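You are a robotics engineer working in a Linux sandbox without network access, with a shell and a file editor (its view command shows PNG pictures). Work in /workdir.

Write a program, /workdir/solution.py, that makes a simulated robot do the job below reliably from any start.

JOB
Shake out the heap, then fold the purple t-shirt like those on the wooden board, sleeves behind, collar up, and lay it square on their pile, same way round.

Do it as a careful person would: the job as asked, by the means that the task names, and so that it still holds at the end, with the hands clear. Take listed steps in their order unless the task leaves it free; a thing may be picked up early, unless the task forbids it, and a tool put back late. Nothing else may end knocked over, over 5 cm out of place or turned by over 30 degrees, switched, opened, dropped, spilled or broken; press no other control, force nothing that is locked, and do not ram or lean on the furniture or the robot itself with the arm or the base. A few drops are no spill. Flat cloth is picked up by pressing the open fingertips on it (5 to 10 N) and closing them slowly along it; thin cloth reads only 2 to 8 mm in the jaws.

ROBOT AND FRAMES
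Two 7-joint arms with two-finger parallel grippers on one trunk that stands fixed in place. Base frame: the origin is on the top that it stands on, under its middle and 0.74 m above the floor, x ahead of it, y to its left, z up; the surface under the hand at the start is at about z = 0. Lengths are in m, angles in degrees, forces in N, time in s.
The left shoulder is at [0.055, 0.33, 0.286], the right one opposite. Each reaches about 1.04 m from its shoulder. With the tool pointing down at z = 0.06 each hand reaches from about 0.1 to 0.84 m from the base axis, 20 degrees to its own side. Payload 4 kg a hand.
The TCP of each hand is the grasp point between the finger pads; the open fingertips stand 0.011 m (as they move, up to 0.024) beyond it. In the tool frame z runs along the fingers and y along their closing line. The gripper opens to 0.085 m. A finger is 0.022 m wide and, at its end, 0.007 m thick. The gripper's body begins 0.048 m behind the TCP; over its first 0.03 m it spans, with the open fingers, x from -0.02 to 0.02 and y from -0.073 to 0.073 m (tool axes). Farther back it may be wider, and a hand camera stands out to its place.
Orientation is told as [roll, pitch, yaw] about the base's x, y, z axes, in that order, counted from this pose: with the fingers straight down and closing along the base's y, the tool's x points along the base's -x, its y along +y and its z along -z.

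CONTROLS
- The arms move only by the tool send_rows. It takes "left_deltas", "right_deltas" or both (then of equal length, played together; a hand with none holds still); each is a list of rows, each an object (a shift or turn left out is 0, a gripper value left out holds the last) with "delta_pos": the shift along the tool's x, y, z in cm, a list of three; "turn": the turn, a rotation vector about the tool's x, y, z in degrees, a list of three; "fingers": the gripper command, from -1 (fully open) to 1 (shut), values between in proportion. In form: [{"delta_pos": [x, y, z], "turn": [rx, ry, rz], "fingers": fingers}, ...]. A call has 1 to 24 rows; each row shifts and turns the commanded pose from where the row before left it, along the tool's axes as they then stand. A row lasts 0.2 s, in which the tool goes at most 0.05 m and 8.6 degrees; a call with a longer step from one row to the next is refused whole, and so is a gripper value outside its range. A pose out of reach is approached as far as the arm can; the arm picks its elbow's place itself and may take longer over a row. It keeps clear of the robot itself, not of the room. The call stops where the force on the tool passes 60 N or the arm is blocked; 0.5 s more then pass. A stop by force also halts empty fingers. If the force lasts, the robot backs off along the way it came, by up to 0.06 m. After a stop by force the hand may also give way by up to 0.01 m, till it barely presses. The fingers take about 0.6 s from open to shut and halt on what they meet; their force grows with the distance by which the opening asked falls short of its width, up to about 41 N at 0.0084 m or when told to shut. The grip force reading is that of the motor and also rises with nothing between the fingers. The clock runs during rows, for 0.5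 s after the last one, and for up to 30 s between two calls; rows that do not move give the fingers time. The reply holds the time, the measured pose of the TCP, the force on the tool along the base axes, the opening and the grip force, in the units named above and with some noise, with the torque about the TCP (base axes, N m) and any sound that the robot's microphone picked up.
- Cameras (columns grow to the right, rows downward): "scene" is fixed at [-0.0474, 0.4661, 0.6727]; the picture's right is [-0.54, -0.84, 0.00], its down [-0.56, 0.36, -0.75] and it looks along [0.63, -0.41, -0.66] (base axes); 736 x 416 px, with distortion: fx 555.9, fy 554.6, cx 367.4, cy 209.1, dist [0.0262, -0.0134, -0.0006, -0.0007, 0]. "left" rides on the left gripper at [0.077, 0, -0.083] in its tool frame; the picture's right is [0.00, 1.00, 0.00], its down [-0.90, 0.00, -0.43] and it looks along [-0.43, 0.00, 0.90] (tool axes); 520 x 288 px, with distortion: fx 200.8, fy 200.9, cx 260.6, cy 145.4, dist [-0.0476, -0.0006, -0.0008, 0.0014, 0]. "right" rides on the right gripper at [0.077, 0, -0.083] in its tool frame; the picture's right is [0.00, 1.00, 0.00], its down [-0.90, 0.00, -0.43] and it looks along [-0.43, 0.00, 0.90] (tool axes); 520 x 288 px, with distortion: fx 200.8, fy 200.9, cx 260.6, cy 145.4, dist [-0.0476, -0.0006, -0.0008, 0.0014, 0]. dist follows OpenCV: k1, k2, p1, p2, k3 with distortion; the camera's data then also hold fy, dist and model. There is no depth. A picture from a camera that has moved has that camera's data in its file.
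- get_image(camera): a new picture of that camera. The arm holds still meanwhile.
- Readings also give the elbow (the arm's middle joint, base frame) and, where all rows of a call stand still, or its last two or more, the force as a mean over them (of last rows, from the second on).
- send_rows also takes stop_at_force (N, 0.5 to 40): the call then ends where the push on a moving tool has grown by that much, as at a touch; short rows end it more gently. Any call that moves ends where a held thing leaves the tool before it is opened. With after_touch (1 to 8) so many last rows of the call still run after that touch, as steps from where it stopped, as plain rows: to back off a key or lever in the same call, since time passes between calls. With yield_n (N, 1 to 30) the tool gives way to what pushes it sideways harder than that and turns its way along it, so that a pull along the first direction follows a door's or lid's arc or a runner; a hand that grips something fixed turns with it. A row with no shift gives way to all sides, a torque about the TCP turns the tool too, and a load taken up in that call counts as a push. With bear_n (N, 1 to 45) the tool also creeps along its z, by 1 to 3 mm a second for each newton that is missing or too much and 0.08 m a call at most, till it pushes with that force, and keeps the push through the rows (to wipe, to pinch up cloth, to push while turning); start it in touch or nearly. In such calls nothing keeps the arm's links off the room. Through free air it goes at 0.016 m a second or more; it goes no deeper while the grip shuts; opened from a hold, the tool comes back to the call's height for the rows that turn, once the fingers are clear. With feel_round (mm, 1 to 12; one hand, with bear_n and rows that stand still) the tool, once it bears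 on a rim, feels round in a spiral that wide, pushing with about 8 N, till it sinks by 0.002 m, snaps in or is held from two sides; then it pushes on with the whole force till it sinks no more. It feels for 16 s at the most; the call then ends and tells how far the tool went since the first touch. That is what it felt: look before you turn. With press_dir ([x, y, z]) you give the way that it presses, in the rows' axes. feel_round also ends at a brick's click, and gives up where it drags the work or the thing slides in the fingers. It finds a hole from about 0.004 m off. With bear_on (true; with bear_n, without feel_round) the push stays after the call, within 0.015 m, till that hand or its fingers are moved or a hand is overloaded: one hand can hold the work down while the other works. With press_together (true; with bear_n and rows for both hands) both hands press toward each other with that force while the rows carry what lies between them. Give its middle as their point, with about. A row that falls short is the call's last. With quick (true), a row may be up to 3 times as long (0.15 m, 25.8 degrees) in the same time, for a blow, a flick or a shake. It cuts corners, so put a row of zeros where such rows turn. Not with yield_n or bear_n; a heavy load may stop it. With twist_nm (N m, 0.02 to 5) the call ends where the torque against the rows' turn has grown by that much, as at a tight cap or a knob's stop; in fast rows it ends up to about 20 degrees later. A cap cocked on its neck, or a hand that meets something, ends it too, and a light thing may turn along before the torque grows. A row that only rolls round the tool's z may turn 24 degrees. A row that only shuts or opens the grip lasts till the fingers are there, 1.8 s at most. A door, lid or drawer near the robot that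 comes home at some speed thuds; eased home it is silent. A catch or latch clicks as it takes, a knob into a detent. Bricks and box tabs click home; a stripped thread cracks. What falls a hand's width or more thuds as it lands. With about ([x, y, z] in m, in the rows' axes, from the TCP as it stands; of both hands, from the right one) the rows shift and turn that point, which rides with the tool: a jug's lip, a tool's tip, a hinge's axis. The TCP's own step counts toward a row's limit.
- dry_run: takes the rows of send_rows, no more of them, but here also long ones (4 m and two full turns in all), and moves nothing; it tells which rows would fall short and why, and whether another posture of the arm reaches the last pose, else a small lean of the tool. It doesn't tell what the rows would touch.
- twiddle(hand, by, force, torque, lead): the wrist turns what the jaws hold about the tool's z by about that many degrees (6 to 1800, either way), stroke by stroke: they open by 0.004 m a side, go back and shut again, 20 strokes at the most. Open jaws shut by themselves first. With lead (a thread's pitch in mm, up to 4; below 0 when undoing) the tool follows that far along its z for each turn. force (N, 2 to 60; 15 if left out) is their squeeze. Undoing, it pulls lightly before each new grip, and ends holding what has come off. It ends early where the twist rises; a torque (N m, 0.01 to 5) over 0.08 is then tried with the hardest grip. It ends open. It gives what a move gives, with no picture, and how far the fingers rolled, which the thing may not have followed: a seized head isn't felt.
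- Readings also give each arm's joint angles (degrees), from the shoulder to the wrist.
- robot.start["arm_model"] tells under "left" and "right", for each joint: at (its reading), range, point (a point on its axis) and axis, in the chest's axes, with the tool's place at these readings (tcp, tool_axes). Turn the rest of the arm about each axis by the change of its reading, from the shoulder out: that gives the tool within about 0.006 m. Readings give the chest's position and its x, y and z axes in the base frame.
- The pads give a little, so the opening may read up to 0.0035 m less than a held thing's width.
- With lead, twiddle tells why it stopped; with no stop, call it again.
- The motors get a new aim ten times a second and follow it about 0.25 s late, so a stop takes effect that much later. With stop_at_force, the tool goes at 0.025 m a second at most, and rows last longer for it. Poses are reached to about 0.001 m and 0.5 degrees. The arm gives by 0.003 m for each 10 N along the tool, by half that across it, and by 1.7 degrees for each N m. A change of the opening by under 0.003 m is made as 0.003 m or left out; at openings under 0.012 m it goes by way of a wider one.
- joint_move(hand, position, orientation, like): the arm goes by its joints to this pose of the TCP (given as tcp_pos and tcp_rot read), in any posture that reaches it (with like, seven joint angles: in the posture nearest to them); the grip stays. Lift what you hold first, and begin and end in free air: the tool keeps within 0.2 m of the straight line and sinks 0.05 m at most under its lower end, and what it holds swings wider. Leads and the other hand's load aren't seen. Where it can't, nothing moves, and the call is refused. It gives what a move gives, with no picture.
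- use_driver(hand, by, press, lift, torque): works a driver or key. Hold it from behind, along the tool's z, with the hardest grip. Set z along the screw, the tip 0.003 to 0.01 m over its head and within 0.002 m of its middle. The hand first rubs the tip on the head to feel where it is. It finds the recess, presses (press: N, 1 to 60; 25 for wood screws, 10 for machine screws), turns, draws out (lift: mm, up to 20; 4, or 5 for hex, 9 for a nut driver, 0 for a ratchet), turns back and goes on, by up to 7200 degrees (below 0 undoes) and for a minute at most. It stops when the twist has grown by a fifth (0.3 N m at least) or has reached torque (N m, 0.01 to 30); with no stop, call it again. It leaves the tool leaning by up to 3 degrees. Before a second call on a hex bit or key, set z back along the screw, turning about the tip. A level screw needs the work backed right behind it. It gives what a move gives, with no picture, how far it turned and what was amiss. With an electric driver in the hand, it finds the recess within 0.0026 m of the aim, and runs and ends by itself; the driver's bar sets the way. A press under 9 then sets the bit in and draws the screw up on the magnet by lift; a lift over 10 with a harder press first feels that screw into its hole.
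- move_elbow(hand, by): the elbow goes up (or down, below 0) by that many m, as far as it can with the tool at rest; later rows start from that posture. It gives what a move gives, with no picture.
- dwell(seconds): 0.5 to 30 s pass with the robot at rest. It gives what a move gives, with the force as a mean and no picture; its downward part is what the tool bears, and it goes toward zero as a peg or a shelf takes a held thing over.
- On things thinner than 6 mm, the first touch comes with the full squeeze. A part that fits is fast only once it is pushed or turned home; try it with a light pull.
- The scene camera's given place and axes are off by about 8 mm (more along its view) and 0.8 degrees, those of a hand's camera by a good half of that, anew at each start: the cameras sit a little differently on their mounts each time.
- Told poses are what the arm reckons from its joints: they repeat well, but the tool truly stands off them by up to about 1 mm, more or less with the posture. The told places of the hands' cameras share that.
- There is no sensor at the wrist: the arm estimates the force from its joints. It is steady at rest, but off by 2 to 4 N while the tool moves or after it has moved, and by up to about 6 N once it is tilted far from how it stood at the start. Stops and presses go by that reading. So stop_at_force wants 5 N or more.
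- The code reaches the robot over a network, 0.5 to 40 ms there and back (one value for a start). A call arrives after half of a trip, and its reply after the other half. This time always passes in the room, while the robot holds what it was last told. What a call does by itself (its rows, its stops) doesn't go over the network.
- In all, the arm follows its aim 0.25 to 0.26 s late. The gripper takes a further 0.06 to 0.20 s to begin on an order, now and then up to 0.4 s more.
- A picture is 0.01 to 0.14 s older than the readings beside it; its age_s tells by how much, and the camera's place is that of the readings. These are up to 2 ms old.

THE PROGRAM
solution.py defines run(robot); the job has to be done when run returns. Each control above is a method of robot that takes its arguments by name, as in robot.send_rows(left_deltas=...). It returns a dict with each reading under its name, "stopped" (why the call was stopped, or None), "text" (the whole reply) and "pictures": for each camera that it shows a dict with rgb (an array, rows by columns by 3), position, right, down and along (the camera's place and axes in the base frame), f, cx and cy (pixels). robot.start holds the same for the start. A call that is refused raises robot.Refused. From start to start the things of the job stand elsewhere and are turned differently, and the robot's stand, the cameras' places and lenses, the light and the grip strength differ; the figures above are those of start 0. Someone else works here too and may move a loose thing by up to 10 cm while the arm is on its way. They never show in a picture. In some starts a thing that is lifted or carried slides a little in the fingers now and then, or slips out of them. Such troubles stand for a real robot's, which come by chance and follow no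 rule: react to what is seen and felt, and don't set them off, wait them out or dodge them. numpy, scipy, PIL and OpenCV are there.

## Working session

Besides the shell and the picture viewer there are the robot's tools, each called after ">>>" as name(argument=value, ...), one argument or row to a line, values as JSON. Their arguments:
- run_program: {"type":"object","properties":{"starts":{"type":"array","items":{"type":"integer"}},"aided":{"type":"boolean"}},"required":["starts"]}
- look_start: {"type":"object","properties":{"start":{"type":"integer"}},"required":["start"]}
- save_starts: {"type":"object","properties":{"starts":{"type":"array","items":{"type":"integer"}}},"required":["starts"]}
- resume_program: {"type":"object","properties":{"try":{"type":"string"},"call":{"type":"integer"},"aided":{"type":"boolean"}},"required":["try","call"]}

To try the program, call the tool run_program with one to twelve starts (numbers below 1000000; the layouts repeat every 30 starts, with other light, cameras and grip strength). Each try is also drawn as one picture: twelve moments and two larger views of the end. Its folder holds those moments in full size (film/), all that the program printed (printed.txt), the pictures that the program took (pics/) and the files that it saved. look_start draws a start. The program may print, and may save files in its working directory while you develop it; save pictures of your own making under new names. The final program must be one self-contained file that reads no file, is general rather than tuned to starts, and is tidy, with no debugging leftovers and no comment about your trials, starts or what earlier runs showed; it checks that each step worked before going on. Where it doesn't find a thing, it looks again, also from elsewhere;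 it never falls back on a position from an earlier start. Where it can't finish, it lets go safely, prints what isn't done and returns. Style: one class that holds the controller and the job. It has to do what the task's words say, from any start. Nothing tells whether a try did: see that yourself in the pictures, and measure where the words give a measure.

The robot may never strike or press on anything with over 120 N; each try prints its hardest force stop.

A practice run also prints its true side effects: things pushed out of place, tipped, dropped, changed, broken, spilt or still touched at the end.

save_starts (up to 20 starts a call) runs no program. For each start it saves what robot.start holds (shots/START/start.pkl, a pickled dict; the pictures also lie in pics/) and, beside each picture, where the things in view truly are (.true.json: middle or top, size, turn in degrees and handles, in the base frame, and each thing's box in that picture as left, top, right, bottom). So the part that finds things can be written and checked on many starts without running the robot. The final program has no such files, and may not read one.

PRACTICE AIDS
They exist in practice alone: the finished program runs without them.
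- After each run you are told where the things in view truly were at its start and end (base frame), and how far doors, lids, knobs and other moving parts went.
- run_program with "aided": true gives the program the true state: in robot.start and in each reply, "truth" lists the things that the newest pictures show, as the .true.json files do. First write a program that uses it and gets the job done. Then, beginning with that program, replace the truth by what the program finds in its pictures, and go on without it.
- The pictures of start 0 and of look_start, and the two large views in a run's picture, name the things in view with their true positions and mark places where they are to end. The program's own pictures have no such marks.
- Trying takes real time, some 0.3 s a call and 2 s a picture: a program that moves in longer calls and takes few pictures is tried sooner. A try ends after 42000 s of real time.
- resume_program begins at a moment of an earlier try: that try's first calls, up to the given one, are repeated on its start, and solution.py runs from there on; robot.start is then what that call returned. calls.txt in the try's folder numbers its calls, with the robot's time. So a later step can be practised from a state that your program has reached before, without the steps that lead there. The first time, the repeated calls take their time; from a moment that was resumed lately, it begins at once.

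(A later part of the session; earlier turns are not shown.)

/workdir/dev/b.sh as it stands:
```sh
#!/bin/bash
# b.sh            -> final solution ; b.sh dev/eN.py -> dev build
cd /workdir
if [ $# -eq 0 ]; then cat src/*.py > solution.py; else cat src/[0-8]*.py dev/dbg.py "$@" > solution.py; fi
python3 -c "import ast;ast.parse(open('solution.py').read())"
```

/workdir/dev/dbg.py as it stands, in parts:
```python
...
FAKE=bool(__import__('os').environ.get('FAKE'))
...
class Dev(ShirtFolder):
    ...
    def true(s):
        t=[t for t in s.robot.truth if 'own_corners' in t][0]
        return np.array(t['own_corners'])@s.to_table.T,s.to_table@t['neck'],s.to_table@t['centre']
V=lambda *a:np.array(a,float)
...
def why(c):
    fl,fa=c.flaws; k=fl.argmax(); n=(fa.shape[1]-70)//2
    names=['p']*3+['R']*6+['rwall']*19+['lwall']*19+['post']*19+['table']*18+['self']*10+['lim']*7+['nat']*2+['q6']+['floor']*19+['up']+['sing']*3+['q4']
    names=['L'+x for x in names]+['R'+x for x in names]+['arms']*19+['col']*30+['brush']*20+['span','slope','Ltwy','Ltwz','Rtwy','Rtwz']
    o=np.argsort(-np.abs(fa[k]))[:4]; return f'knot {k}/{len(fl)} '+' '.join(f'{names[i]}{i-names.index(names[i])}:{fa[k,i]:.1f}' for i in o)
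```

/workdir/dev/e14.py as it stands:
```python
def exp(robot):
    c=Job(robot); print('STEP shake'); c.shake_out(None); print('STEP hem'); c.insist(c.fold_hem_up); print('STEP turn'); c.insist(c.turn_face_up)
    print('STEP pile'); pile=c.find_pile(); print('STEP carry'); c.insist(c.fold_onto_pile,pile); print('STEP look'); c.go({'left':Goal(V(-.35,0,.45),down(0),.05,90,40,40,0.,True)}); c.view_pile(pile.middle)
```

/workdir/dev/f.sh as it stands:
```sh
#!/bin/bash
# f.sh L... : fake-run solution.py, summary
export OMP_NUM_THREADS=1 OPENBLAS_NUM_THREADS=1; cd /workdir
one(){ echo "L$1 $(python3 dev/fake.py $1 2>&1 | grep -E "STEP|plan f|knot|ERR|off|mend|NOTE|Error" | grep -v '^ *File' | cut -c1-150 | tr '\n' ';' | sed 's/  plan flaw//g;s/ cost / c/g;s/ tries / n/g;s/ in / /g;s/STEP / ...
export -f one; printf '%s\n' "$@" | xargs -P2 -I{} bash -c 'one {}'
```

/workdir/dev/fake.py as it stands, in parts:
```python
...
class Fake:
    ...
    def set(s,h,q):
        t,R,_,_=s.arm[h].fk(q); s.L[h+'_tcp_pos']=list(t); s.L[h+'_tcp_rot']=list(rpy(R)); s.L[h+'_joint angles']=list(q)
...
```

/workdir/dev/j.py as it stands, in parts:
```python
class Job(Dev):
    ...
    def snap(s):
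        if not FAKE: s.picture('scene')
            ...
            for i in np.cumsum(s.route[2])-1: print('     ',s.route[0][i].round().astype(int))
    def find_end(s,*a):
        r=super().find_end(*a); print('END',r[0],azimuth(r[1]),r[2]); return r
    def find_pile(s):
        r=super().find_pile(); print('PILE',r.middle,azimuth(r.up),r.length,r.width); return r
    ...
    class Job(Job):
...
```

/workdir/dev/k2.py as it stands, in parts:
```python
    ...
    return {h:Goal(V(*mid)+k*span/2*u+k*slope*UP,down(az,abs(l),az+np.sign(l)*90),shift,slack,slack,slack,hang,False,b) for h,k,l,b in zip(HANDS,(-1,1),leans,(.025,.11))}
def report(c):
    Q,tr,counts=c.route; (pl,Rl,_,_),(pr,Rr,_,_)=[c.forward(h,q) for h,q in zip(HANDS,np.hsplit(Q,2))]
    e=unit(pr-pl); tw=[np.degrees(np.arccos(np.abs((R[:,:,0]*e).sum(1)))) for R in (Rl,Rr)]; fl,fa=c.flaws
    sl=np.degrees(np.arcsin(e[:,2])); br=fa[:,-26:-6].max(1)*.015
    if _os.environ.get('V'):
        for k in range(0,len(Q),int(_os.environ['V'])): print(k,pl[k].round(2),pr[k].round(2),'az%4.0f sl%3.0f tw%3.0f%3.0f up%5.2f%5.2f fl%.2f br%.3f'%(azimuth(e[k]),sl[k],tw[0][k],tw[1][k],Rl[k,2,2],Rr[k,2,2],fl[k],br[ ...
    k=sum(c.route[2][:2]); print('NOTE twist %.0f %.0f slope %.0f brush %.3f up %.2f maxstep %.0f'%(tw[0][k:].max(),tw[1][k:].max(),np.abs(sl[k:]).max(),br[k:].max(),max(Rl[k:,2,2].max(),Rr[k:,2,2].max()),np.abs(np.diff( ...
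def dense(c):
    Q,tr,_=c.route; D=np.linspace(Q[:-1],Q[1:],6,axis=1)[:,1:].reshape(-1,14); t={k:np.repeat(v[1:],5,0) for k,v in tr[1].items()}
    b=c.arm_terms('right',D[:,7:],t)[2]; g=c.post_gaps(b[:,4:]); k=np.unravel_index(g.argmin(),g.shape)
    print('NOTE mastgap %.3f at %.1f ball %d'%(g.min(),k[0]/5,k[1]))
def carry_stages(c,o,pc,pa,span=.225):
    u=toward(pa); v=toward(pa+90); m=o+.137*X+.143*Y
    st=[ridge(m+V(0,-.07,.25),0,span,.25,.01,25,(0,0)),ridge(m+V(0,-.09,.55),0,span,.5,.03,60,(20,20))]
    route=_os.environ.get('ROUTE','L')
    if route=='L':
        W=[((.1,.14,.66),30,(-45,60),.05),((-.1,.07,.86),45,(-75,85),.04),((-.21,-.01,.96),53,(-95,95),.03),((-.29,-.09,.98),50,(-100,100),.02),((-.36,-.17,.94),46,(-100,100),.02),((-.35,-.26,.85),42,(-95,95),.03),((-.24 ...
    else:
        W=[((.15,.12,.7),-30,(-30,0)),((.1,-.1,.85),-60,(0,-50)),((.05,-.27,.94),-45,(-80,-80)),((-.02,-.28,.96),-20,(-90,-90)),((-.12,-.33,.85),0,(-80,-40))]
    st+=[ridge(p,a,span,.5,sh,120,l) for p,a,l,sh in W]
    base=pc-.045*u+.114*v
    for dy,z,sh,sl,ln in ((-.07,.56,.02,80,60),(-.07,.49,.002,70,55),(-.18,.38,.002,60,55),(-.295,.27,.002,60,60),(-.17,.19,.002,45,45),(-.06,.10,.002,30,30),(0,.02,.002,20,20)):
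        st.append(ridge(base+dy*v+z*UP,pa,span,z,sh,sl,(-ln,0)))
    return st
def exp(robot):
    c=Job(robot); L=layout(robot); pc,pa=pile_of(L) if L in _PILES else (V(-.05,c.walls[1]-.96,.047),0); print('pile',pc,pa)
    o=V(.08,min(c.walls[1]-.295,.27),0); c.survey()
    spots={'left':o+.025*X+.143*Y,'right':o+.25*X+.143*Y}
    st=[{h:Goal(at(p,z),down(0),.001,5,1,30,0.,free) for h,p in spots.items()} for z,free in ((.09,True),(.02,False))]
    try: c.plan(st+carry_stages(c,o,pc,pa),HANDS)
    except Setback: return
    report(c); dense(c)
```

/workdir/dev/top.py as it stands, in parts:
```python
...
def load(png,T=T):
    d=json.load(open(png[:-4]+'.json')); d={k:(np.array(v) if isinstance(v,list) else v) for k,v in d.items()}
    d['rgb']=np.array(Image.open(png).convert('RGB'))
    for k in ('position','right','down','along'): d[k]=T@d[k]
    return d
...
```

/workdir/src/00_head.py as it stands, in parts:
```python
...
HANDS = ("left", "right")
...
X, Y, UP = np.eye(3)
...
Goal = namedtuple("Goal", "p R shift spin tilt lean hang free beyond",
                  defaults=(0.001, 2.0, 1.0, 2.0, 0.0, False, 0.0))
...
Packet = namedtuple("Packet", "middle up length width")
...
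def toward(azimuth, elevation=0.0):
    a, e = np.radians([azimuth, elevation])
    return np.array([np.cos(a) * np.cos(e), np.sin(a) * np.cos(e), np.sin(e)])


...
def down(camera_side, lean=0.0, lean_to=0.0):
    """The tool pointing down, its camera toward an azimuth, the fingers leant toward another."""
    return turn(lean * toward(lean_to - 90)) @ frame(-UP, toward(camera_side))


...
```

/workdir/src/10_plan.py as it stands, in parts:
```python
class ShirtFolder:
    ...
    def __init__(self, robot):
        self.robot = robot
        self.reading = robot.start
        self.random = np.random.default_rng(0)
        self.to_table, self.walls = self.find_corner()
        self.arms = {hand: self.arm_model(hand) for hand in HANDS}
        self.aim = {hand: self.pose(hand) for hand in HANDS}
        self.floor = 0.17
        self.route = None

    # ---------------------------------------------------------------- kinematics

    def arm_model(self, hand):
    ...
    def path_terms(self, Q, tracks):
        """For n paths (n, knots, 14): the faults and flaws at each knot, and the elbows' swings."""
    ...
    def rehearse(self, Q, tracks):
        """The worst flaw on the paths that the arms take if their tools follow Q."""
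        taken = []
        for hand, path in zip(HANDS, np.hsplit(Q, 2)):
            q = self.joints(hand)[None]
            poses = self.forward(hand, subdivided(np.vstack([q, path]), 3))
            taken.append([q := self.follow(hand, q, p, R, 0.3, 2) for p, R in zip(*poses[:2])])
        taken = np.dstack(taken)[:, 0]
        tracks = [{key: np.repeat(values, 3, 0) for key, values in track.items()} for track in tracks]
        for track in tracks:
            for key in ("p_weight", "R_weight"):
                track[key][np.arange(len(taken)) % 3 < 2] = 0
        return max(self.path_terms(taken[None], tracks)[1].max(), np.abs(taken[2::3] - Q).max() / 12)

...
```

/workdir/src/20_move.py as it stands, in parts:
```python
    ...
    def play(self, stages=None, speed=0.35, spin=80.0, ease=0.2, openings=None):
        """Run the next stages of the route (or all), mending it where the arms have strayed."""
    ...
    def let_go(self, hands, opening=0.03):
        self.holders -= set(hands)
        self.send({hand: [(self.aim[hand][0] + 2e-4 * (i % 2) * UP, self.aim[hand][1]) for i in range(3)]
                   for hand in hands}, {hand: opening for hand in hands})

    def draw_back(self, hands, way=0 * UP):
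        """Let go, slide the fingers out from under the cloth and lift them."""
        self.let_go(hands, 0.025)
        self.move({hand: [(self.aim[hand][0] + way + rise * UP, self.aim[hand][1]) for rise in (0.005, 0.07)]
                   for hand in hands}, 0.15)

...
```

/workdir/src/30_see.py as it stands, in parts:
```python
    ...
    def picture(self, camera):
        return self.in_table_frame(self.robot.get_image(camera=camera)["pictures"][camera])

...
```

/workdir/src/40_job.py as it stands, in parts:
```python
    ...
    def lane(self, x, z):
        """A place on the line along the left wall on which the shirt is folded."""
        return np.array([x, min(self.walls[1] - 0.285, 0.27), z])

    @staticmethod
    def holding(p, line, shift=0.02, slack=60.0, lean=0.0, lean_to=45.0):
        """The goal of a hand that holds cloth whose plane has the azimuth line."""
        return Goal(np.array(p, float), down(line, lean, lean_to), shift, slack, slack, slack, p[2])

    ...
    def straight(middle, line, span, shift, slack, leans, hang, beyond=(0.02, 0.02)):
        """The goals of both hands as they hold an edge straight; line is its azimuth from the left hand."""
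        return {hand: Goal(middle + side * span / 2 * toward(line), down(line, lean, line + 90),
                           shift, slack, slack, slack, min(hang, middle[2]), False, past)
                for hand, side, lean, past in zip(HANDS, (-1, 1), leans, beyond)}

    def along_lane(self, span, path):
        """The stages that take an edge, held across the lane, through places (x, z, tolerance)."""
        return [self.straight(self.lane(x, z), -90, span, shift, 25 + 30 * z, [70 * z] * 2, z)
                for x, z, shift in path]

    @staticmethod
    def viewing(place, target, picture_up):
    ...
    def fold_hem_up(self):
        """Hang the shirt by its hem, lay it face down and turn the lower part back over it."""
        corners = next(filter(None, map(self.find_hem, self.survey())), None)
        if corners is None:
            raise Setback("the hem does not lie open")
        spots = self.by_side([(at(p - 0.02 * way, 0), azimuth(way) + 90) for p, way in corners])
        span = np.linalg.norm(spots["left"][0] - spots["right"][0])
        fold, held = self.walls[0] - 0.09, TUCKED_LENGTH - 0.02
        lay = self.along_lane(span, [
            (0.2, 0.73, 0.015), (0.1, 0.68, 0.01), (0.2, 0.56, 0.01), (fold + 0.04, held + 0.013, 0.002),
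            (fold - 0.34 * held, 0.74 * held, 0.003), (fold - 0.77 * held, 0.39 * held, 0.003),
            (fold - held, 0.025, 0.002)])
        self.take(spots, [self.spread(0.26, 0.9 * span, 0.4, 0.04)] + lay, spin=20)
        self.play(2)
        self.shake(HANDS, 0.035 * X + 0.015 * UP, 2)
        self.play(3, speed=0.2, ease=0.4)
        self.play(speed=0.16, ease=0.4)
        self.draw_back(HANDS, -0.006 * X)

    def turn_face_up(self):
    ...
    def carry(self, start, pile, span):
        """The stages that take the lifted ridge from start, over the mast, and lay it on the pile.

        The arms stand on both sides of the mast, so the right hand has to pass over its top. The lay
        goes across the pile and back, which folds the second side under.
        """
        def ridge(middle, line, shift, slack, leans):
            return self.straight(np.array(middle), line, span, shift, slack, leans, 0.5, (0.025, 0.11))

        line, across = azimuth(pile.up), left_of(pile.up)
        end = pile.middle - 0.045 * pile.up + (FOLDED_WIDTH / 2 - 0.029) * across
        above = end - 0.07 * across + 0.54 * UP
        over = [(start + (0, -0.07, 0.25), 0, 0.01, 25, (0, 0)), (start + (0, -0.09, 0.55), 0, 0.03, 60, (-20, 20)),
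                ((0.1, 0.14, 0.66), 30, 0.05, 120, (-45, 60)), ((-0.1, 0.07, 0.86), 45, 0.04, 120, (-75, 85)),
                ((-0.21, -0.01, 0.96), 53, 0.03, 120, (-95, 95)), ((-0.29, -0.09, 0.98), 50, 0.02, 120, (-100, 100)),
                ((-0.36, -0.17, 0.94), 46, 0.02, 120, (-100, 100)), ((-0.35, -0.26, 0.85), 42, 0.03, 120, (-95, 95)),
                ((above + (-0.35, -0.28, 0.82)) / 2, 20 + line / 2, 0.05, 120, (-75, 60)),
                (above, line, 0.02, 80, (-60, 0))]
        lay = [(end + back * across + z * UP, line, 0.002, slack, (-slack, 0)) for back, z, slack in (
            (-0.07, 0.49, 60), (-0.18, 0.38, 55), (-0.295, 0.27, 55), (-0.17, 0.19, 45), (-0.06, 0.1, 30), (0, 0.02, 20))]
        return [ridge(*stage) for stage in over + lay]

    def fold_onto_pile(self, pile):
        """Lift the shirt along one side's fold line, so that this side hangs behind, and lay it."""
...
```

```bash
cd /workdir && python3 - <<'E'
f='src/10_plan.py'; s=open(f).read()
s=s.replace('''        self.route = None

''','''        self.route = None
        self.holders = set()

''',1)
s=s.replace("return max(self.path_terms(taken[None], tracks)[1].max(),","return max(self.path_terms(taken[None], tracks)[1][0, 2:].max(),")
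open(f,'w').write(s)
f='dev/dbg.py'; s=open(f).read()
s=s.replace("fl,fa=c.flaws; k=fl.argmax();","fl,fa=c.flaws; k=fl[2:].argmax()+2;").replace("knot {k}/{len(fl)}","knot {k//3}/{len(fl)//3}")
open(f,'w').write(s)
E
dev/b.sh dev/j.py dev/e14.py;  dev/f.sh 0 1 2 3 5 8 9 10 14
```

```text
L1 shake; 0.20 c13 ; 0.15 c28 ; 0.10 c5 ; 0.40 c62 ;  ctrl off left [-4.  0.  1.  0. -3. -0.  4.]; 0.11 c11 ; 0.37 c73 ;  ctrl off left [-4.  0.  2.  0. -4.  0.  4.];  mended 0.38;hem; 0.07 c7 ; 0.82 c560 n3 3.9s knot 13/59 Rlim6:3.5 RR4:-2.9 Rlim3:2.3 RR0:-2.2;  ctrl off right [ 3.  2. -4. -0.  6.  1. -4.];  mended 0.14;turn; 0.13 c12 ; 0.28 c95 ;  ctrl off right [ 4. -0.  3.  0.  1.  0. -1.];pile; 0.11 c10 ;carry; 0.11 c7 ; 0.32 c503 ;look; 0.27 c26 ; 0.06 c8 ;
L0 shake; 0.23 c20 ; 0.13 c25 ;  ctrl off right [-5. -1. -2. -0. -5.  1.  3.]; 0.11 c5 ; 0.46 c61 ;  ctrl off left [-5.  0.  2. -0. -4.  1.  5.];  mended 0.45; 0.13 c10 ; 0.43 c71 ;  ctrl off left [-5.  0.  2. -0. -4.  0.  5.];  mended 0.42;hem; 0.07 c8 ; 0.71 c500 n2 3.1s ;  ctrl off right [ 3.  2. -4. -0.  5.  1. -3.];turn; 0.12 c10 ; 0.28 c95 ;pile; 0.29 c21 ;carry; 0.24 c12 ; 0.46 c530 ;  ctrl off right [ 2.  0.  3.  0. -3.  1.  2.];  mended 0.35;  ctrl off right [ 0.  1. -3. -0.  4. -0. -2.];look; 0.27 c32 ; 0.27 c14 ;
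L3 shake; 0.07 c21 ; 0.21 c28 ;  ctrl off right [-2.  0. -2. -0.  3.  0. -3.];  ctrl off right [-15.  -1.  -9.  -0.  -9.   2.   5.];  mended 0.11; 0.12 c3 ; 0.36 c48 ; 0.12 c7 ; 0.33 c73 ;  ctrl off left [-4. -0.  2.  0. -4. -0.  4.];  mended 0.32;hem; 0.20 c17 ; 0.83 c501 n4 5.3s knot 48/60 Rrwall12:3.6 Lrwall12:1.7 Rtwy0:1.5 Rlim3:1.5;  ctrl off right [ 4.  4. -7. -0.  7.  4. -6.];  ctrl off left [ 4. -0.  2.  0.  2.  1. -1.];  mended 0.79;turn; 0.16 c17 ; 0.38 c253 ;pile; 0.38 c25 ;carry; 0.10 c11 ; 0.65 c625 ;  mended 0.37;  ctrl off right [ 0.  1. -4. -0.  5. -0. -2.];look; 0.28 c41 ; 0.10 c14 ;
L2 shake; 0.09 c10 ; 0.23 c30 ;  ctrl off right [-11.  -1.  -6.  -0.  -8.   2.   4.];  mended 0.12; 0.11 c3 ; 0.38 c60 ;  ctrl off left [ 2.  0.  3.  0. -3.  0.  3.]; 0.13 c10 ; 0.38 c75 ;  ctrl off left [-4. -0.  1.  0. -3. -0.  4.];hem; 0.20 c19 ; 0.84 c522 n5 6.5s knot 48/60 Rrwall12:3.6 Lrwall12:2.6 Rtwy0:1.8 Rlim3:1.8;  ctrl off right [ 4.  5. -7. -0.  8.  5. -6.];  mended 0.79;turn; 0.16 c14 ; 0.38 c279 ;pile; 0.34 c28 ;carry; 0.07 c10 ; 0.54 c671 n2 4.4s ;look; 0.26 c37 ; 0.37 c17 ;
L8 shake; 0.21 c18 ; 0.22 c36 ;  ctrl off right [-4. -0. -3. -0. -2. -0.  1.];  mended 0.19; 0.11 c7 ; 0.42 c65 ;  ctrl off left [-4. -0.  2.  0. -4.  0.  4.]; 0.14 c11 ; 0.41 c90 ;  mended 0.42;hem; 0.20 c13 ; 0.73 c535 n4 5.4s ;  ctrl off right [ 4.  4. -6. -0.  7.  4. -5.];  mended 0.67;  ctrl off left [ 2.  1.  3.  0. -3.  1.  2.];turn; 0.18 c22 ; 0.64 c350 ;  mended 0.62;pile; 0.36 c23 ;carry; 0.06 c10 ; 0.30 c495 ;  mended 0.21;look; 0.26 c31 ; 0.22 c15 ;
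L5 shake; 0.22 c14 ; 0.22 c23 ;  ctrl off right [-15.  -1.  -9.  -0.  -9.   2.   5.];  mended 0.11; 0.10 c3 ; 0.40 c57 ;  ctrl off left [-4.  0.  2.  0. -4.  0.  4.]; 0.12 c8 ; 0.39 c69 ;  ctrl off left [-4.  0.  2.  0. -4.  0.  4.];  mended 0.38;hem; 0.20 c16 ; 0.67 c439 n4 5.1s ;  ctrl off left [ 3. -1.  1.  0.  2.  0. -1.];  mended 0.59;turn; 0.21 c24 ; 0.23 c86 ;  ctrl off right [ 5. -0.  3.  0.  1.  1. -1.];pile; 0.13 c13 ;carry; 0.10 c7 ; 0.98 c698 n5 9.6s knot 66/86 Rlim5:4.3 Rp0:-3.4 span0:3.1 Lp0:2.7;  mended 0.94;  mended 0.93;  mended 0.92;  mended 0.91;  mended 0.90;look; 0.27 c30 ; 0.35 c12 ;
L9 shake; 0.11 c10 ; 0.19 c39 ; 0.11 c7 ; 0.36 c58 ;  ctrl off left [-4. -0.  2.  0. -4.  0.  5.];  mended 0.36; 0.13 c11 ; 0.42 c95 ;hem; 0.07 c10 ;  ctrl off right [-3. -0. -1. -0. -1.  1.  2.]; 0.84 c595 n3 4.3s knot 53/59 Rlim3:5.1 Rsing0:1.9 Rp2:1.7 Rtwy0:1.0;  mended 0.84;  ctrl off right [-3.  2. -5.  0.  4. -2. -4.];turn; 0.31 c25 ;  ctrl off right [ 4.  0.  1.  0.  2. -1. -3.]; 0.62 c211 ;pile; 0.42 c23 ;  ctrl off right [-2. -2.  3.  0. -2.  3.  2.];carry; 0.05 c11 ; 0.27 c585 ;look; 0.36 c50 ; 0.27 c20 ;
L10 shake; 0.12 c12 ; 0.19 c22 ;  ctrl off right [-14.  -1.  -9.  -0.  -7.   1.   4.];  mended 0.12; 0.11 c3 ; 0.39 c55 ;  ctrl off left [-5. -0.  2.  0. -4.  0.  5.];  mended 0.39; 0.13 c7 ; 0.39 c76 ;  ctrl off left [-5. -0.  2.  0. -5.  1.  5.];  mended 0.37;hem; 0.19 c16 ; 2.72 c843 n6 7.8s knot 39/60 Rpost8:10.7 Rpost7:6.7 Rnat0:1.5 Ltwz0:-1.1;ERR Setback('there is no room for a move');
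L14 shake; 0.11 c10 ; 0.24 c24 ;  ctrl off right [-2.  0. -3. -0.  3.  0. -3.];  ctrl off right [-14.  -1.  -8.  -0.  -8.   2.   4.];  mended 0.11; 0.11 c3 ; 0.39 c56 ;  ctrl off left [-5. -0.  2.  0. -4.  0.  5.];  mended 0.40; 0.13 c7 ; 0.38 c74 ;  ctrl off left [-5. -0.  2.  0. -4.  0.  5.];  mended 0.39;hem; 0.20 c17 ; 0.73 c475 n3 4.9s ;  ctrl off right [ 4.  4. -6. -0.  7.  4. -5.];  mended 0.66;turn; 0.18 c18 ; 0.58 c238 ;  mended 0.29;  ctrl off right [ 2.  1. -1. -0.  2. -0. -3.];pile; 0.50 c32 ;  ctrl off right [ 7. -2.  4.  0.  2.  2. -2.];carry; 0.11 c17 ; 0.39 c562 ;look; 0.27 c34 ; 0.13 c11 ;
```

```bash
cd /workdir && cat > dev/f.sh <<'E'
#!/bin/bash
# f.sh L... : fake-run solution.py, summary (flaw/cost of each plan; cheap plans hidden)
export OMP_NUM_THREADS=1 OPENBLAS_NUM_THREADS=1; cd /workdir
one(){ echo "L$1 $(python3 dev/fake.py $1 2>&1 | awk '/^STEP/{printf " |%s",$2} /plan flaw/{if($5>45||$3>.5){printf " %s/%s",$3,$5; if($7>1)printf "x%s",$7; if(NF>9)printf " [%s %s %s]",$11,$12,$13}} /mended/{if($2>.8)printf " m%s",$2} /^(ERR|NOTE)/{printf " %s",$0}' | cut -c1-420)"; }
export -f one; printf '%s\n' "$@" | xargs -P2 -I{} bash -c 'one {}'
E
V=1 python3 dev/fake.py 0 | sed -n '/STEP hem/,/STEP pile/p' | grep -v '^#'; V=1 python3 dev/fake.py 9 | sed -n '/STEP hem/,/STEP pile/p' | grep -v '^#'
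```

```text
STEP hem
  plan flaw 0.07 cost 8 tries 1 in 0.5s 
      [  7 -22 -11 106 -22  71  33  14 -30  -4 110 -20  74  33]
TAKE {'left': ([-0.066, 0.298, 0.0], 270), 'right': ([0.246, -0.014, 0.0], 0)}
  plan flaw 0.71 cost 500 tries 2 in 5.5s 
      [ 49  37 -24 129  23  63 -10  29  23  -2 132 -16  49 159]
      [ 60  52 -21 129  33  56 -18  30  38  -4 131 -15  39 165]
      [ 46 -19 -18 109  26  90  19  28 -17   5 104 -13  81  88]
      [ 76 -24  33  66  21  71  92  -5 -31 -47  53  14 100  25]
      [ 74 -35  29  73  20  78  96   2 -30 -47  54  -2 101   9]
      [ 73 -22  35  87  23  65  89   2 -28 -42  73   0 101   9]
      [ 49  28  32  91 -26  29 119   4 -14 -23 128  21  47  32]
      [ 47  28  34  96 -19  43 123   7   1 -15 127 -10  54  34]
      [ 45  31  33 110 -17  36 127  27  20 -21 129  -6  42   7]
      [ 40  38  30 115 -19  31 132  43  33 -18 129  -4  29  -7]
  ctrl off right [ 3.  2. -4. -0.  5.  1. -3.]
STEP turn
  plan flaw 0.12 cost 10 tries 1 in 0.5s 
      [ 35 -22   9 108 -15  67  36  37 -31   4 110  -9  70  16]
TAKE {'left': ([0.4, 0.489, 0.0], -90), 'right': ([0.4, 0.051, 0.0], -90)}
  plan flaw 0.28 cost 95 tries 1 in 1.6s 
      [ 36  51  22  64 -14  65 118  23  26  -4 119  10  51  13]
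      [ 35  57  20  67 -16  58 119  23  35  -3 123  12  37  11]
      [ 34  32  21  80 -14  62 123  35   1  -9 123  11  59  -4]
      [ 33   8  23  74 -16  69 123  43 -13 -21  92  23  98 -11]
      [ 31  21  18  78 -31  46 130  37  -7 -16 110  42  85 -13]
      [ 32  22  19  82 -26  49 130  37  -6 -15 114  31  78 -15]
      [ 31  31  23 110 -15  42 135  45  23 -25 127   9  40 -28]
      [ 29  37  24 117 -15  36 136  26  45 -36 126  -5  27 -15]
STEP pile
STEP hem
  plan flaw 0.07 cost 10 tries 1 in 0.5s 
      [ 43 -22  10 107 -10  66  25   8 -31  -5 110 -22  76  36]
  ctrl off right [-3. -0. -1. -0. -1.  1.  2.]
TAKE {'left': ([-0.038, 0.27, 0.0], 270), 'right': ([0.275, -0.043, 0.0], 0)}
  plan flaw 0.84 cost 595 tries 3 in 8.3s knot 53/59 Rlim3:5.1 Rsing0:1.9 Rp2:1.7 Rtwy0:1.0
      [ 62  31 -20 130  24  59  -2  65  20   6 135   7  48  16]
      [ 66  45 -16 129  30  50 -10  61  40   8 129   0  44  10]
      [ 33  -7 -17  95  12  95  42  32 -33  -5 113   4  73  58]
      [ 29  -2   3  38   0  99 103  -7 -49 -44  67  24  93  36]
      [ 24 -16   5  58  -1  95 108  -5 -52 -48  66  14  97  30]
      [ 23  -2 -10  64  11  91  98  -6 -49 -44  81   8 101  21]
      [ 24  26 -12  86   9  38  93 -20 -22 -47 130  18  59  15]
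      [ 27  31 -10  84  13  61  93 -19  -4 -50 130  -1  62  16]
      [  27   31   -8  104   17   50   90  -43  -41 -109  129  -20   56  -10]
      [  27   37   -5  114   20   39   87  -59  -40 -128  133  -35   41   14]
  mended 0.84
  ctrl off right [-3.  2. -5.  0.  4. -2. -4.]
STEP turn
  plan flaw 0.31 cost 25 tries 1 in 0.5s 
      [ 16 -21  -6 106 -19  69  34  12 -32  -8 109 -18  75  19]
  ctrl off right [ 4.  0.  1.  0.  2. -1. -3.]
TAKE {'left': ([0.386, 0.414, 0.0], -90), 'right': ([0.386, -0.024, 0.0], -90)}
  plan flaw 0.62 cost 211 tries 1 in 1.5s 
      [ 33  47 -10  74  23  60  85  30  25   6 127   9  52  15]
      [ 31  53 -10  75  22  53  85  31  37   6 128   9  41  13]
      [ 19  26 -18  92  14  51  93  47  -4   1 129   9  67  -7]
      [  9   3 -21  82   1  63 102  52 -27  -8  96  14 101  -7]
      [ 15  18 -22  83   7  39  96  49 -20  -8 117  37  91  -8]
      [ 17  20 -20  86  10  45  95  50 -22   1 121  24  81  -7]
      [ 18  25 -13 120  20  34  88  58  25 -10 129  -7  47 -14]
      [ 21  32  -7 127  25  27  83  27  51 -31 130 -16  32  34]
STEP pile
```

```bash
cd /workdir && python3 - <<'E'
f='src/40_job.py'; s=open(f).read()
a=s.index('    @staticmethod\n    def straight'); b=s.index('    @staticmethod\n    def viewing')
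s=s[:a]+'''    def along_lane(self, span, path):
        """The stages that take an edge, held across the lane, through places (x, z, tolerance)."""
        return [{hand: self.holding(self.lane(x, z) + side * span / 2 * Y, 90, shift, 30 + 30 * z, 70 * z, 0)
                 for hand, side in zip(HANDS, (1, -1))} for x, z, shift in path]

'''+s[b:]
s=s.replace('''            return self.straight(np.array(middle), line, span, shift, slack, leans, 0.5, (0.025, 0.11))
''','''            return {hand: Goal(middle + side * span / 2 * toward(line), down(line, lean, line + 90),
                               shift, slack, slack, slack, min(0.5, middle[2]), False, beyond)
                    for hand, side, lean, beyond in zip(HANDS, (-1, 1), leans, (0.025, 0.11))}
''')
s=s.replace("min(self.walls[1] - 0.285, 0.27)","min(self.walls[1] - 0.285, 0.31)")
s=s.replace('''            (0.2, 0.73, 0.015), (0.1, 0.68, 0.01), (0.2, 0.56, 0.01), (fold + 0.04, held + 0.013, 0.002),
            (fold - 0.34 * held, 0.74 * held, 0.003), (fold - 0.77 * held, 0.39 * held, 0.003),
            (fold - held, 0.025, 0.002)])''','''            (0.23, 0.73, 0.02), (0.18, 0.62, 0.015), (0.25, 0.5, 0.01), (fold + 0.035, held + 0.013, 0.002),
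            (fold - 0.34 * held, 0.74 * held, 0.003), (fold - 0.75 * held, 0.42 * held, 0.005)])''')
s=s.replace('''        self.play(speed=0.16, ease=0.4)
        self.draw_back(HANDS, -0.006 * X)
''','''        self.play(speed=0.16, ease=0.4)
        self.let_go(HANDS)
''')
open(f,'w').write(s)
E
dev/b.sh dev/j.py dev/e14.py;  dev/f.sh 0 1 2 3 4 5 8 9 10 14 16 17
```

```text
L1  |shake 0.40/62 0.39/69 |hem 0.75/309x2 [11/54 LR2:-2.6 Rlim3:1.8] |turn 0.22/61 |pile |carry 0.37/553 |look
L0  |shake 0.46/61 0.44/69 |hem 0.70/271x2 |turn 0.23/72 |pile |carry 0.40/583 |look
L2  |shake 0.38/60 0.38/75 |hem 0.75/354x3 |turn 0.60/212 |pile |carry 0.44/559 |look
L3  |shake 0.36/48 0.33/73 |hem 0.59/230x5 |turn 0.56/204 |pile |carry 0.46/640 |look
L4  |shake 0.40/88 0.37/69 |hem 0.61/260x3 |turn 0.56/204 |pile 0.51/32 |carry 0.29/559 |look
L5  |shake 0.40/57 0.39/66 |hem 0.64/237x2 |turn 0.29/63 |pile |carry 1.06/728x6 [67/87 Rp0:-3.7 span0:3.5] ERR Setback('there is no room for a move')
L8  |shake 0.42/65 0.41/90 |hem 0.78/300x3 [13/53 RR0:2.7 RR2:-2.0] |turn 0.58/130 |pile |carry 0.30/536 |look
L9  |shake 0.36/58 0.42/95 |hem 0.76/317x2 [13/53 LR2:-2.6 LR0:1.8] |turn 0.41/153 |pile |carry 0.30/552 |look
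L10  |shake 0.39/55 0.39/76 |hem 0.60/240 |turn 0.31/163 |pile |carry 0.58/610 |look
L14  |shake 0.39/56 0.38/74 |hem 0.59/230x5 |turn 0.47/173 |pile |carry 0.42/582 |look
L16  |shake 0.38/56 0.40/88 |hem 0.75/304x2 [13/53 LR2:-2.6 LR0:1.7] |turn 0.40/209 |pile |carry 0.44/548 |look
L17  |shake 0.42/61 0.41/87 |hem 0.72/262x3 |turn 0.45/209 |pile |carry 0.53/581 |look
```

```bash
cd /workdir && python3 - <<'E'
s=open('dev/k2.py').read()
a=s.index('def report'); b=s.index('def carry_stages')
open('dev/rep.py','w').write(s[a:b].replace("fl,fa=c.flaws","fl,fa=(x[2::3] for x in c.flaws)"))
open('dev/k3.py','w').write('''def exp(robot):
    c=Job(robot); pile=c.find_pile()
    if _os.environ.get('P'): x,y,a=eval(_os.environ['P']); pile=Packet(V(x,y,.047),toward(a),.35,.28)
    c.play=lambda *a,**k: (_ for _ in ()).throw(StopIteration) if len(c.route[2])>9 else Job.play(c,*a,**k)
    try: c.fold_onto_pile(pile)
    except StopIteration: report(c); dense(c)
''')
E
dev/b.sh dev/j.py dev/rep.py dev/k3.py; V=2 python3 dev/fake.py 5 | tail -21 | cut -c1-200; python3 - <<'E'
import json,glob,numpy as np
for L in range(20):
    for f in glob.glob(f'/workdir/shots/{L}/pics/*.true.json'):
        t=[t for t in json.load(open(f))['things'] if 'pink' in t['name']]
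        if t: x,y,_=t[0]['centre']; print(L,round((x-y)/2**.5,3),round((x+y)/2**.5,3),[v+135 for k,v in t[0].items() if 'turn' in k or 'yaw' in k],end='; '); break
E
```

```text
50 [-0.42 -0.23  0.94] [-0.27 -0.06  0.95] az  50 sl  1 tw 33  8 up 0.19 0.14 fl0.18 br0.014 [23, -46, -18, 36, -79, 67, -93, 0, -32, -63, 35, -28, 51, 78]
52 [-0.44 -0.28  0.9 ] [-0.28 -0.1   0.9 ] az  49 sl  0 tw 31  8 up 0.17 0.11 fl0.23 br0.005 [19, -51, -20, 37, -80, 66, -100, 5, -39, -57, 39, -26, 55, 69]
54 [-0.45 -0.33  0.84] [-0.27 -0.2   0.84] az  37 sl  0 tw 19  4 up 0.09 0.09 fl0.15 br0.011 [15, -55, -24, 37, -81, 67, -103, 13, -49, -51, 40, -22, 66, 62]
56 [-0.39 -0.34  0.79] [-0.21 -0.21  0.8 ] az  36 sl  1 tw 19  8 up-0.13-0.04 fl0.05 br0.001 [13, -50, -30, 38, -82, 76, -98, 17, -50, -47, 40, -19, 79, 59]
58 [-0.35 -0.34  0.74] [-0.16 -0.22  0.75] az  31 sl  1 tw 18 10 up-0.34-0.18 fl0.10 br0.000 [10, -46, -37, 39, -84, 85, -91, 20, -51, -46, 38, -17, 93, 55]
60 [-0.32 -0.35  0.71] [-0.11 -0.25  0.72] az  24 sl  2 tw 17 11 up-0.46-0.21 fl0.11 br0.000 [5, -43, -44, 42, -87, 89, -81, 23, -54, -43, 39, -16, 100, 50]
62 [-0.26 -0.35  0.68] [-0.06 -0.29  0.68] az  17 sl  1 tw 15 22 up-0.54-0.33 fl0.21 br0.000 [-1, -41, -50, 47, -88, 92, -68, 36, -56, -36, 50, -19, 101, 38]
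64 [-0.18 -0.34  0.61] [ 0.01 -0.32  0.62] az   5 sl  1 tw 14 48 up-0.66-0.56 fl0.37 br0.000 [-9, -42, -54, 50, -85, 97, -52, 60, -55, -22, 72, -33, 99, 21]
66 [-0.15 -0.32  0.56] [ 0.04 -0.32  0.56] az  -2 sl  1 tw 20 39 up-0.76-0.68 fl0.43 br0.000 [-9, -46, -53, 54, -80, 101, -40, 83, -37, -4, 95, -50, 104, 22]
68 [-0.16 -0.33  0.51] [ 0.05 -0.35  0.51] az  -6 sl -0 tw 15 14 up-0.79-0.82 fl0.68 br0.000 [-9, -49, -55, 60, -81, 101, -42, 88, -20, -20, 90, -44, 110, 18]
70 [-0.17 -0.39  0.45] [ 0.05 -0.41  0.45] az  -6 sl -0 tw  8  6 up-0.81-0.95 fl0.25 br0.000 [-16, -53, -65, 57, -88, 99, -46, 83, -21, -47, 87, -35, 103, -4]
72 [-0.17 -0.44  0.4 ] [ 0.05 -0.46  0.4 ] az  -6 sl -0 tw  3  5 up-0.80-0.99 fl0.10 br0.000 [-22, -56, -74, 57, -96, 95, -46, 70, -31, -66, 85, -35, 100, -16]
74 [-0.18 -0.5   0.34] [ 0.04 -0.52  0.34] az  -6 sl -0 tw  3  4 up-0.79-1.00 fl0.07 br0.000 [-25, -62, -77, 52, -101, 88, -48, 61, -38, -78, 83, -40, 99, -20]
76 [-0.18 -0.5   0.3 ] [ 0.04 -0.52  0.3 ] az  -6 sl -0 tw  3  1 up-0.82-1.00 fl0.07 br0.000 [-23, -66, -77, 55, -100, 87, -46, 59, -42, -82, 87, -41, 96, -16]
78 [-0.17 -0.43  0.26] [ 0.05 -0.46  0.26] az  -6 sl -0 tw  3  1 up-0.86-1.00 fl0.08 br0.000 [-17, -68, -75, 70, -97, 90, -37, 60, -42, -81, 99, -37, 90, -9]
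80 [-0.17 -0.38  0.21] [ 0.05 -0.4   0.21] az  -6 sl -0 tw  3  1 up-0.87-1.00 fl0.07 br0.000 [-12, -70, -74, 86, -95, 91, -28, 59, -40, -80, 111, -35, 81, -1]
82 [-0.16 -0.32  0.17] [ 0.06 -0.34  0.17] az  -6 sl -0 tw  3  2 up-0.90-0.99 fl0.06 br0.000 [-8, -73, -74, 97, -94, 91, -21, 54, -40, -83, 121, -35, 72, 8]
84 [-0.16 -0.27  0.12] [ 0.06 -0.3   0.12] az  -6 sl  0 tw  5  4 up-0.93-0.98 fl0.11 br0.000 [-5, -77, -74, 104, -92, 90, -18, 44, -42, -90, 127, -36, 64, 16]
86 [-0.15 -0.23  0.07] [ 0.07 -0.26  0.07] az  -6 sl  0 tw  8  9 up-0.95-0.95 fl0.22 br0.000 [-3, -83, -76, 109, -91, 88, -16, 32, -50, -101, 129, -40, 59, 23]
NOTE twist 33 50 slope 3 brush 0.014 up 0.20 maxstep 15 knot 67/87 Rlim5:4.5 Rp0:-3.0 span0:2.6 Lp0:2.4
NOTE mastgap 0.024 at 49.2 ball 13
```

```bash
cd /workdir && python3 - <<'E'
f='src/40_job.py'; s=open(f).read()
s=s.replace('''                (above, line, 0.02, 80, (-60, 0))]
        lay = [(end + back * across + z * UP, line, 0.002, slack, (-slack, 0)) for back, z, slack in (
            (-0.07, 0.49, 60), (-0.18, 0.38, 55), (-0.295, 0.27, 55), (-0.17, 0.19, 45), (-0.06, 0.1, 30), (0, 0.02, 20))]''','''                (above, line + 8, 0.035, 80, (-60, 0))]
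        lay = [(end + back * across + z * UP, line, shift, slack, (-slack, 0)) for back, z, shift, slack in (
            (-0.075, 0.485, 0.008, 60), (-0.18, 0.38, 0.003, 55), (-0.295, 0.27, 0.002, 55),
            (-0.17, 0.19, 0.002, 45), (-0.06, 0.1, 0.002, 30), (0, 0.02, 0.0015, 20))]''')
s=s.replace("above = end - 0.07 * across + 0.54 * UP","above = end - 0.08 * across - 0.03 * pile.up + 0.53 * UP")
open(f,'w').write(s)
f='dev/j.py'; s=open(f).read()
s=s.replace('''    def find_end(s,*a):
        r=''','''    def play(s,*a,**k):
        super().play(*a,**k)
        if not FAKE and s.holders:
            if s.aim['left'][0][1]<-.1: s.picture('left'); s.picture('right')
            elif k.get('ease'): s.snap()
    def find_end(s,*a):
        r=''')
open(f,'w').write(s)
E
dev/b.sh dev/j.py dev/e14.py;  dev/f.sh 0 1 2 5 6 7 9 10
```

```text
L1  |shake 0.40/62 0.39/69 |hem 0.75/309x2 [11/54 LR2:-2.6 Rlim3:1.8] |turn 0.22/61 |pile |carry 0.36/539 |look
L0  |shake 0.46/61 0.44/69 |hem 0.70/271x2 |turn 0.23/72 |pile |carry 0.40/543 |look
L2  |shake 0.38/60 0.38/75 |hem 0.75/354x3 |turn 0.60/212 |pile |carry 0.38/527 |look
L5  |shake 0.40/57 0.39/66 |hem 0.64/237x2 |turn 0.29/63 |pile |carry 0.69/595x2 |look
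L7  |shake 0.41/60 0.39/80 |hem 0.73/268x2 |turn 0.22/77 |pile |carry 0.43/561 |look
L6  |shake 0.39/64 0.40/72 |hem 0.76/313x2 [11/54 LR2:-2.6 LR0:1.8] |turn 0.20/59 |pile |carry 0.38/546 |look
L9  |shake 0.36/58 0.42/95 |hem 0.76/317x2 [13/53 LR2:-2.6 LR0:1.8] |turn 0.41/153 |pile |carry 0.51/574 |look
L10  |shake 0.39/55 0.39/76 |hem 0.60/240 |turn 0.31/163 |pile |carry 0.65/559 |look
```

>>> run_program(
  starts=[0,1,2,3,5,8,9,10],
  aided=true,
)

```text
start 0: the program ran to its end; ended at 172 s after 85 calls; force stops 0; side effects: none; picture: runs/019_start0/film.png
truly, at the start (base frame, m): daisy t-shirt middle [0.36, 0.194, 0.044], its own corners (two of the hem, then the upper outer ends) [[0.3, 0.12, 0.004], [0.354, 0.215, 0.002], [0.396, 0.046, 0.012], [0.269, 0.186, 0.001]], the middle of its top edge [0.46, 0.251, 0.004], 12% lying open
truly, at the end (base frame, m): daisy t-shirt middle [-0.355, -0.233, 0.062], its own corners (two of the hem, then the upper outer ends) [[-0.223, -0.185, 0.064], [-0.324, -0.248, 0.055], [-0.314, -0.214, 0.048], [-0.297, -0.3, 0.052]], the middle of its top edge [-0.171, -0.313, 0.049], 30% lying open; folded pink top middle [-0.323, -0.239, 0.037], turned -115.0 degrees; folded cream top middle [-0.315, -0.236, 0.018], turned -117.0 degrees; pile board middle [-0.315, -0.238, 0.004], turned -116.0 degrees

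start 1: the program ran to its end; ended at 179 s after 85 calls; force stops 0; side effects: none; picture: runs/019_start1/film.png
truly, at the start (base frame, m): daisy t-shirt middle [0.413, 0.259, 0.044], its own corners (two of the hem, then the upper outer ends) [[0.363, 0.18, 0.004], [0.405, 0.279, 0.002], [0.467, 0.118, 0.012], [0.324, 0.241, 0.001]], the middle of its top edge [0.506, 0.328, 0.004], 12% lying open
truly, at the end (base frame, m): daisy t-shirt middle [-0.249, -0.136, 0.061], its own corners (two of the hem, then the upper outer ends) [[-0.141, -0.107, 0.065], [-0.24, -0.15, 0.052], [-0.153, -0.135, 0.056], [-0.221, -0.215, 0.053]], the middle of its top edge [-0.122, -0.217, 0.052], 29% lying open; folded pink top middle [-0.23, -0.138, 0.037], turned -120.0 degrees; folded cream top middle [-0.222, -0.135, 0.018], turned -123.0 degrees; pile board middle [-0.223, -0.138, 0.004], turned -121.0 degrees

start 2: the program ran to its end; ended at 140 s after 69 calls; force stops 0; side effects: none; picture: runs/019_start2/film.png
truly, at the start (base frame, m): daisy t-shirt middle [0.286, 0.045, 0.044], its own corners (two of the hem, then the upper outer ends) [[0.222, -0.025, 0.004], [0.28, 0.066, 0.002], [0.313, -0.104, 0.012], [0.195, 0.043, 0.001]], the middle of its top edge [0.389, 0.096, 0.004], 12% lying open
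truly, at the end (base frame, m): daisy t-shirt middle [0.31, -0.118, 0.01], its own corners (two of the hem, then the upper outer ends) [[0.442, 0.084, 0.046], [0.146, -0.24, 0.015], [0.026, -0.197, 0.02], [0.455, 0.087, 0.007]], the middle of its top edge [0.253, -0.066, 0.002], 48% lying open
ERR Miss('a pinch caught no cloth')

start 3: the program ran to its end; ended at 70 s after 35 calls; force stops 0; side effects: none; picture: runs/019_start3/film.png
truly, at the start (base frame, m): daisy t-shirt middle [0.251, 0.071, 0.044], its own corners (two of the hem, then the upper outer ends) [[0.213, -0.015, 0.004], [0.239, 0.09, 0.002], [0.325, -0.061, 0.012], [0.165, 0.04, 0.001]], the middle of its top edge [0.332, 0.153, 0.004], 12% lying open
truly, at the end (base frame, m): daisy t-shirt middle [0.339, -0.088, 0.025], its own corners (two of the hem, then the upper outer ends) [[0.305, 0.251, 0.002], [0.332, 0.178, 0.056], [0.385, -0.303, 0.076], [0.216, -0.153, 0.001]], the middle of its top edge [0.354, -0.323, 0.019], 35% lying open
ERR Setback('the hem does not lie open')

start 5: the program ran to its end; ended at 171 s after 86 calls; force stops 0; side effects: none; picture: runs/019_start5/film.png
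truly, at the start (base frame, m): daisy t-shirt middle [0.408, 0.201, 0.044], its own corners (two of the hem, then the upper outer ends) [[0.338, 0.138, 0.004], [0.405, 0.223, 0.002], [0.422, 0.05, 0.012], [0.317, 0.207, 0.001]], the middle of its top edge [0.516, 0.242, 0.004], 12% lying open
truly, at the end (base frame, m): daisy t-shirt middle [-0.304, -0.229, 0.059], its own corners (two of the hem, then the upper outer ends) [[-0.418, -0.186, 0.071], [-0.394, -0.111, 0.029], [-0.238, -0.246, 0.048], [-0.25, -0.325, 0.064]], the middle of its top edge [-0.253, -0.37, 0.053], 31% lying open; folded pink top middle [-0.264, -0.25, 0.037], turned -141.0 degrees; folded cream top middle [-0.256, -0.251, 0.018], turned -143.0 degrees; pile board middle [-0.257, -0.253, 0.004], turned -142.0 degrees

start 8: the program ran to its end; ended at 72 s after 35 calls; force stops 0; side effects: none; picture: runs/019_start8/film.png
truly, at the start (base frame, m): daisy t-shirt middle [0.251, 0.144, 0.044], its own corners (two of the hem, then the upper outer ends) [[0.173, 0.09, 0.004], [0.251, 0.165, 0.002], [0.244, -0.008, 0.012], [0.162, 0.162, 0.001]], the middle of its top edge [0.363, 0.17, 0.004], 12% lying open
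truly, at the end (base frame, m): daisy t-shirt middle [0.345, 0.02, 0.026], its own corners (two of the hem, then the upper outer ends) [[0.34, 0.309, 0.003], [0.24, -0.147, 0.002], [0.362, -0.282, 0.001], [0.346, 0.211, 0.062]], the middle of its top edge [0.374, -0.02, 0.03], 25% lying open
ERR Setback('the hem does not lie open')

start 9: the program ran to its end; ended at 93 s after 49 calls; force stops 0; side effects: none; picture: runs/019_start9/film.png
truly, at the start (base frame, m): daisy t-shirt middle [0.271, 0.124, 0.044], its own corners (two of the hem, then the upper outer ends) [[0.215, 0.048, 0.004], [0.264, 0.145, 0.002], [0.314, -0.021, 0.012], [0.181, 0.112, 0.001]], the middle of its top edge [0.368, 0.186, 0.004], 12% lying open
truly, at the end (base frame, m): daisy t-shirt middle [0.372, -0.051, 0.014], its own corners (two of the hem, then the upper outer ends) [[0.408, 0.169, 0.005], [0.119, -0.129, 0.015], [0.12, -0.139, 0.001], [0.515, 0.085, 0.012]], the middle of its top edge [0.322, 0.088, 0.002], 36% lying open
ERR Setback('there is no room for a move')

start 10: the program ran to its end; ended at 71 s after 35 calls; force stops 0; side effects: none; picture: runs/019_start10/film.png
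truly, at the start (base frame, m): daisy t-shirt middle [0.418, 0.151, 0.044], its own corners (two of the hem, then the upper outer ends) [[0.361, 0.076, 0.004], [0.411, 0.172, 0.002], [0.459, 0.005, 0.012], [0.328, 0.141, 0.001]], the middle of its top edge [0.516, 0.211, 0.004], 12% lying open
truly, at the end (base frame, m): daisy t-shirt middle [0.392, 0.03, 0.025], its own corners (two of the hem, then the upper outer ends) [[0.406, 0.286, 0.002], [0.283, -0.154, 0.002], [0.373, -0.319, 0.003], [0.404, 0.249, 0.059]], the middle of its top edge [0.421, -0.018, 0.017], 25% lying open
ERR Setback('there is no room for a move')
```

```bash
cd /workdir; for s in 0 1 5; do grep -E "^(END|PILE|TAKE|Try)" runs/019_start$s/log.txt | tail -6| cut -c1-150; done; K="z=.06,x=(-.35,.25),y=(-.65,-.05),res=.0012" python3 dev/top.py $(for s in 0 1 5; do ls runs/019_start$s/pics/*right.png | tail -1; done)
```

```text
TAKE {'left': ([0.024, 0.452, 0.0], 259), 'right': ([0.297, 0.128, 0.0], -5)}
END [0.429 0.327 0.   ] -179.80144829742852 0.4776360333061812
TAKE {'left': ([0.417, 0.55, 0.0], -90), 'right': ([0.418, 0.104, 0.0], -90)}
PILE [-0.063 -0.39   0.047] 19.25 0.35711806198911566 0.28330654636889774
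END [0.097 0.29  0.   ] -0.20970505979970527 0.4766590453315802
TAKE {'left': ([0.122, 0.433, 0.0], 0), 'right': ([0.347, 0.433, 0.0], 0)}
TAKE {'left': ([-0.037, 0.321, 0.0], -88), 'right': ([0.31, 0.042, 0.0], 6)}
END [0.424 0.33  0.   ] 179.95554454101853 0.4691771566840905
TAKE {'left': ([0.412, 0.549, 0.0], 270), 'right': ([0.412, 0.112, 0.0], 270)}
PILE [-0.063 -0.26   0.047] 15.75 0.35483663769459395 0.28177177111361196
END [0.062 0.307 0.   ] -0.5481458946869915 0.46785208476282497
TAKE {'left': ([0.088, 0.45, 0.0], -1), 'right': ([0.313, 0.448, 0.0], -1)}
TAKE {'left': ([0.005, 0.389, 0.0], 265), 'right': ([0.316, 0.096, 0.0], 1)}
END [0.448 0.31  0.   ] 177.65538713032413 0.47909239753602345
TAKE {'left': ([0.445, 0.533, 0.0], 268), 'right': ([0.427, 0.087, 0.0], 268)}
PILE [-0.009 -0.362  0.047] -6.749999999999995 0.3407085231514997 0.2711674383498673
END [0.122 0.304 0.   ] -1.5272708506726609 0.4690672548596882
TAKE {'left': ([0.151, 0.446, 0.0], -2), 'right': ([0.376, 0.44, 0.0], -2)}
```

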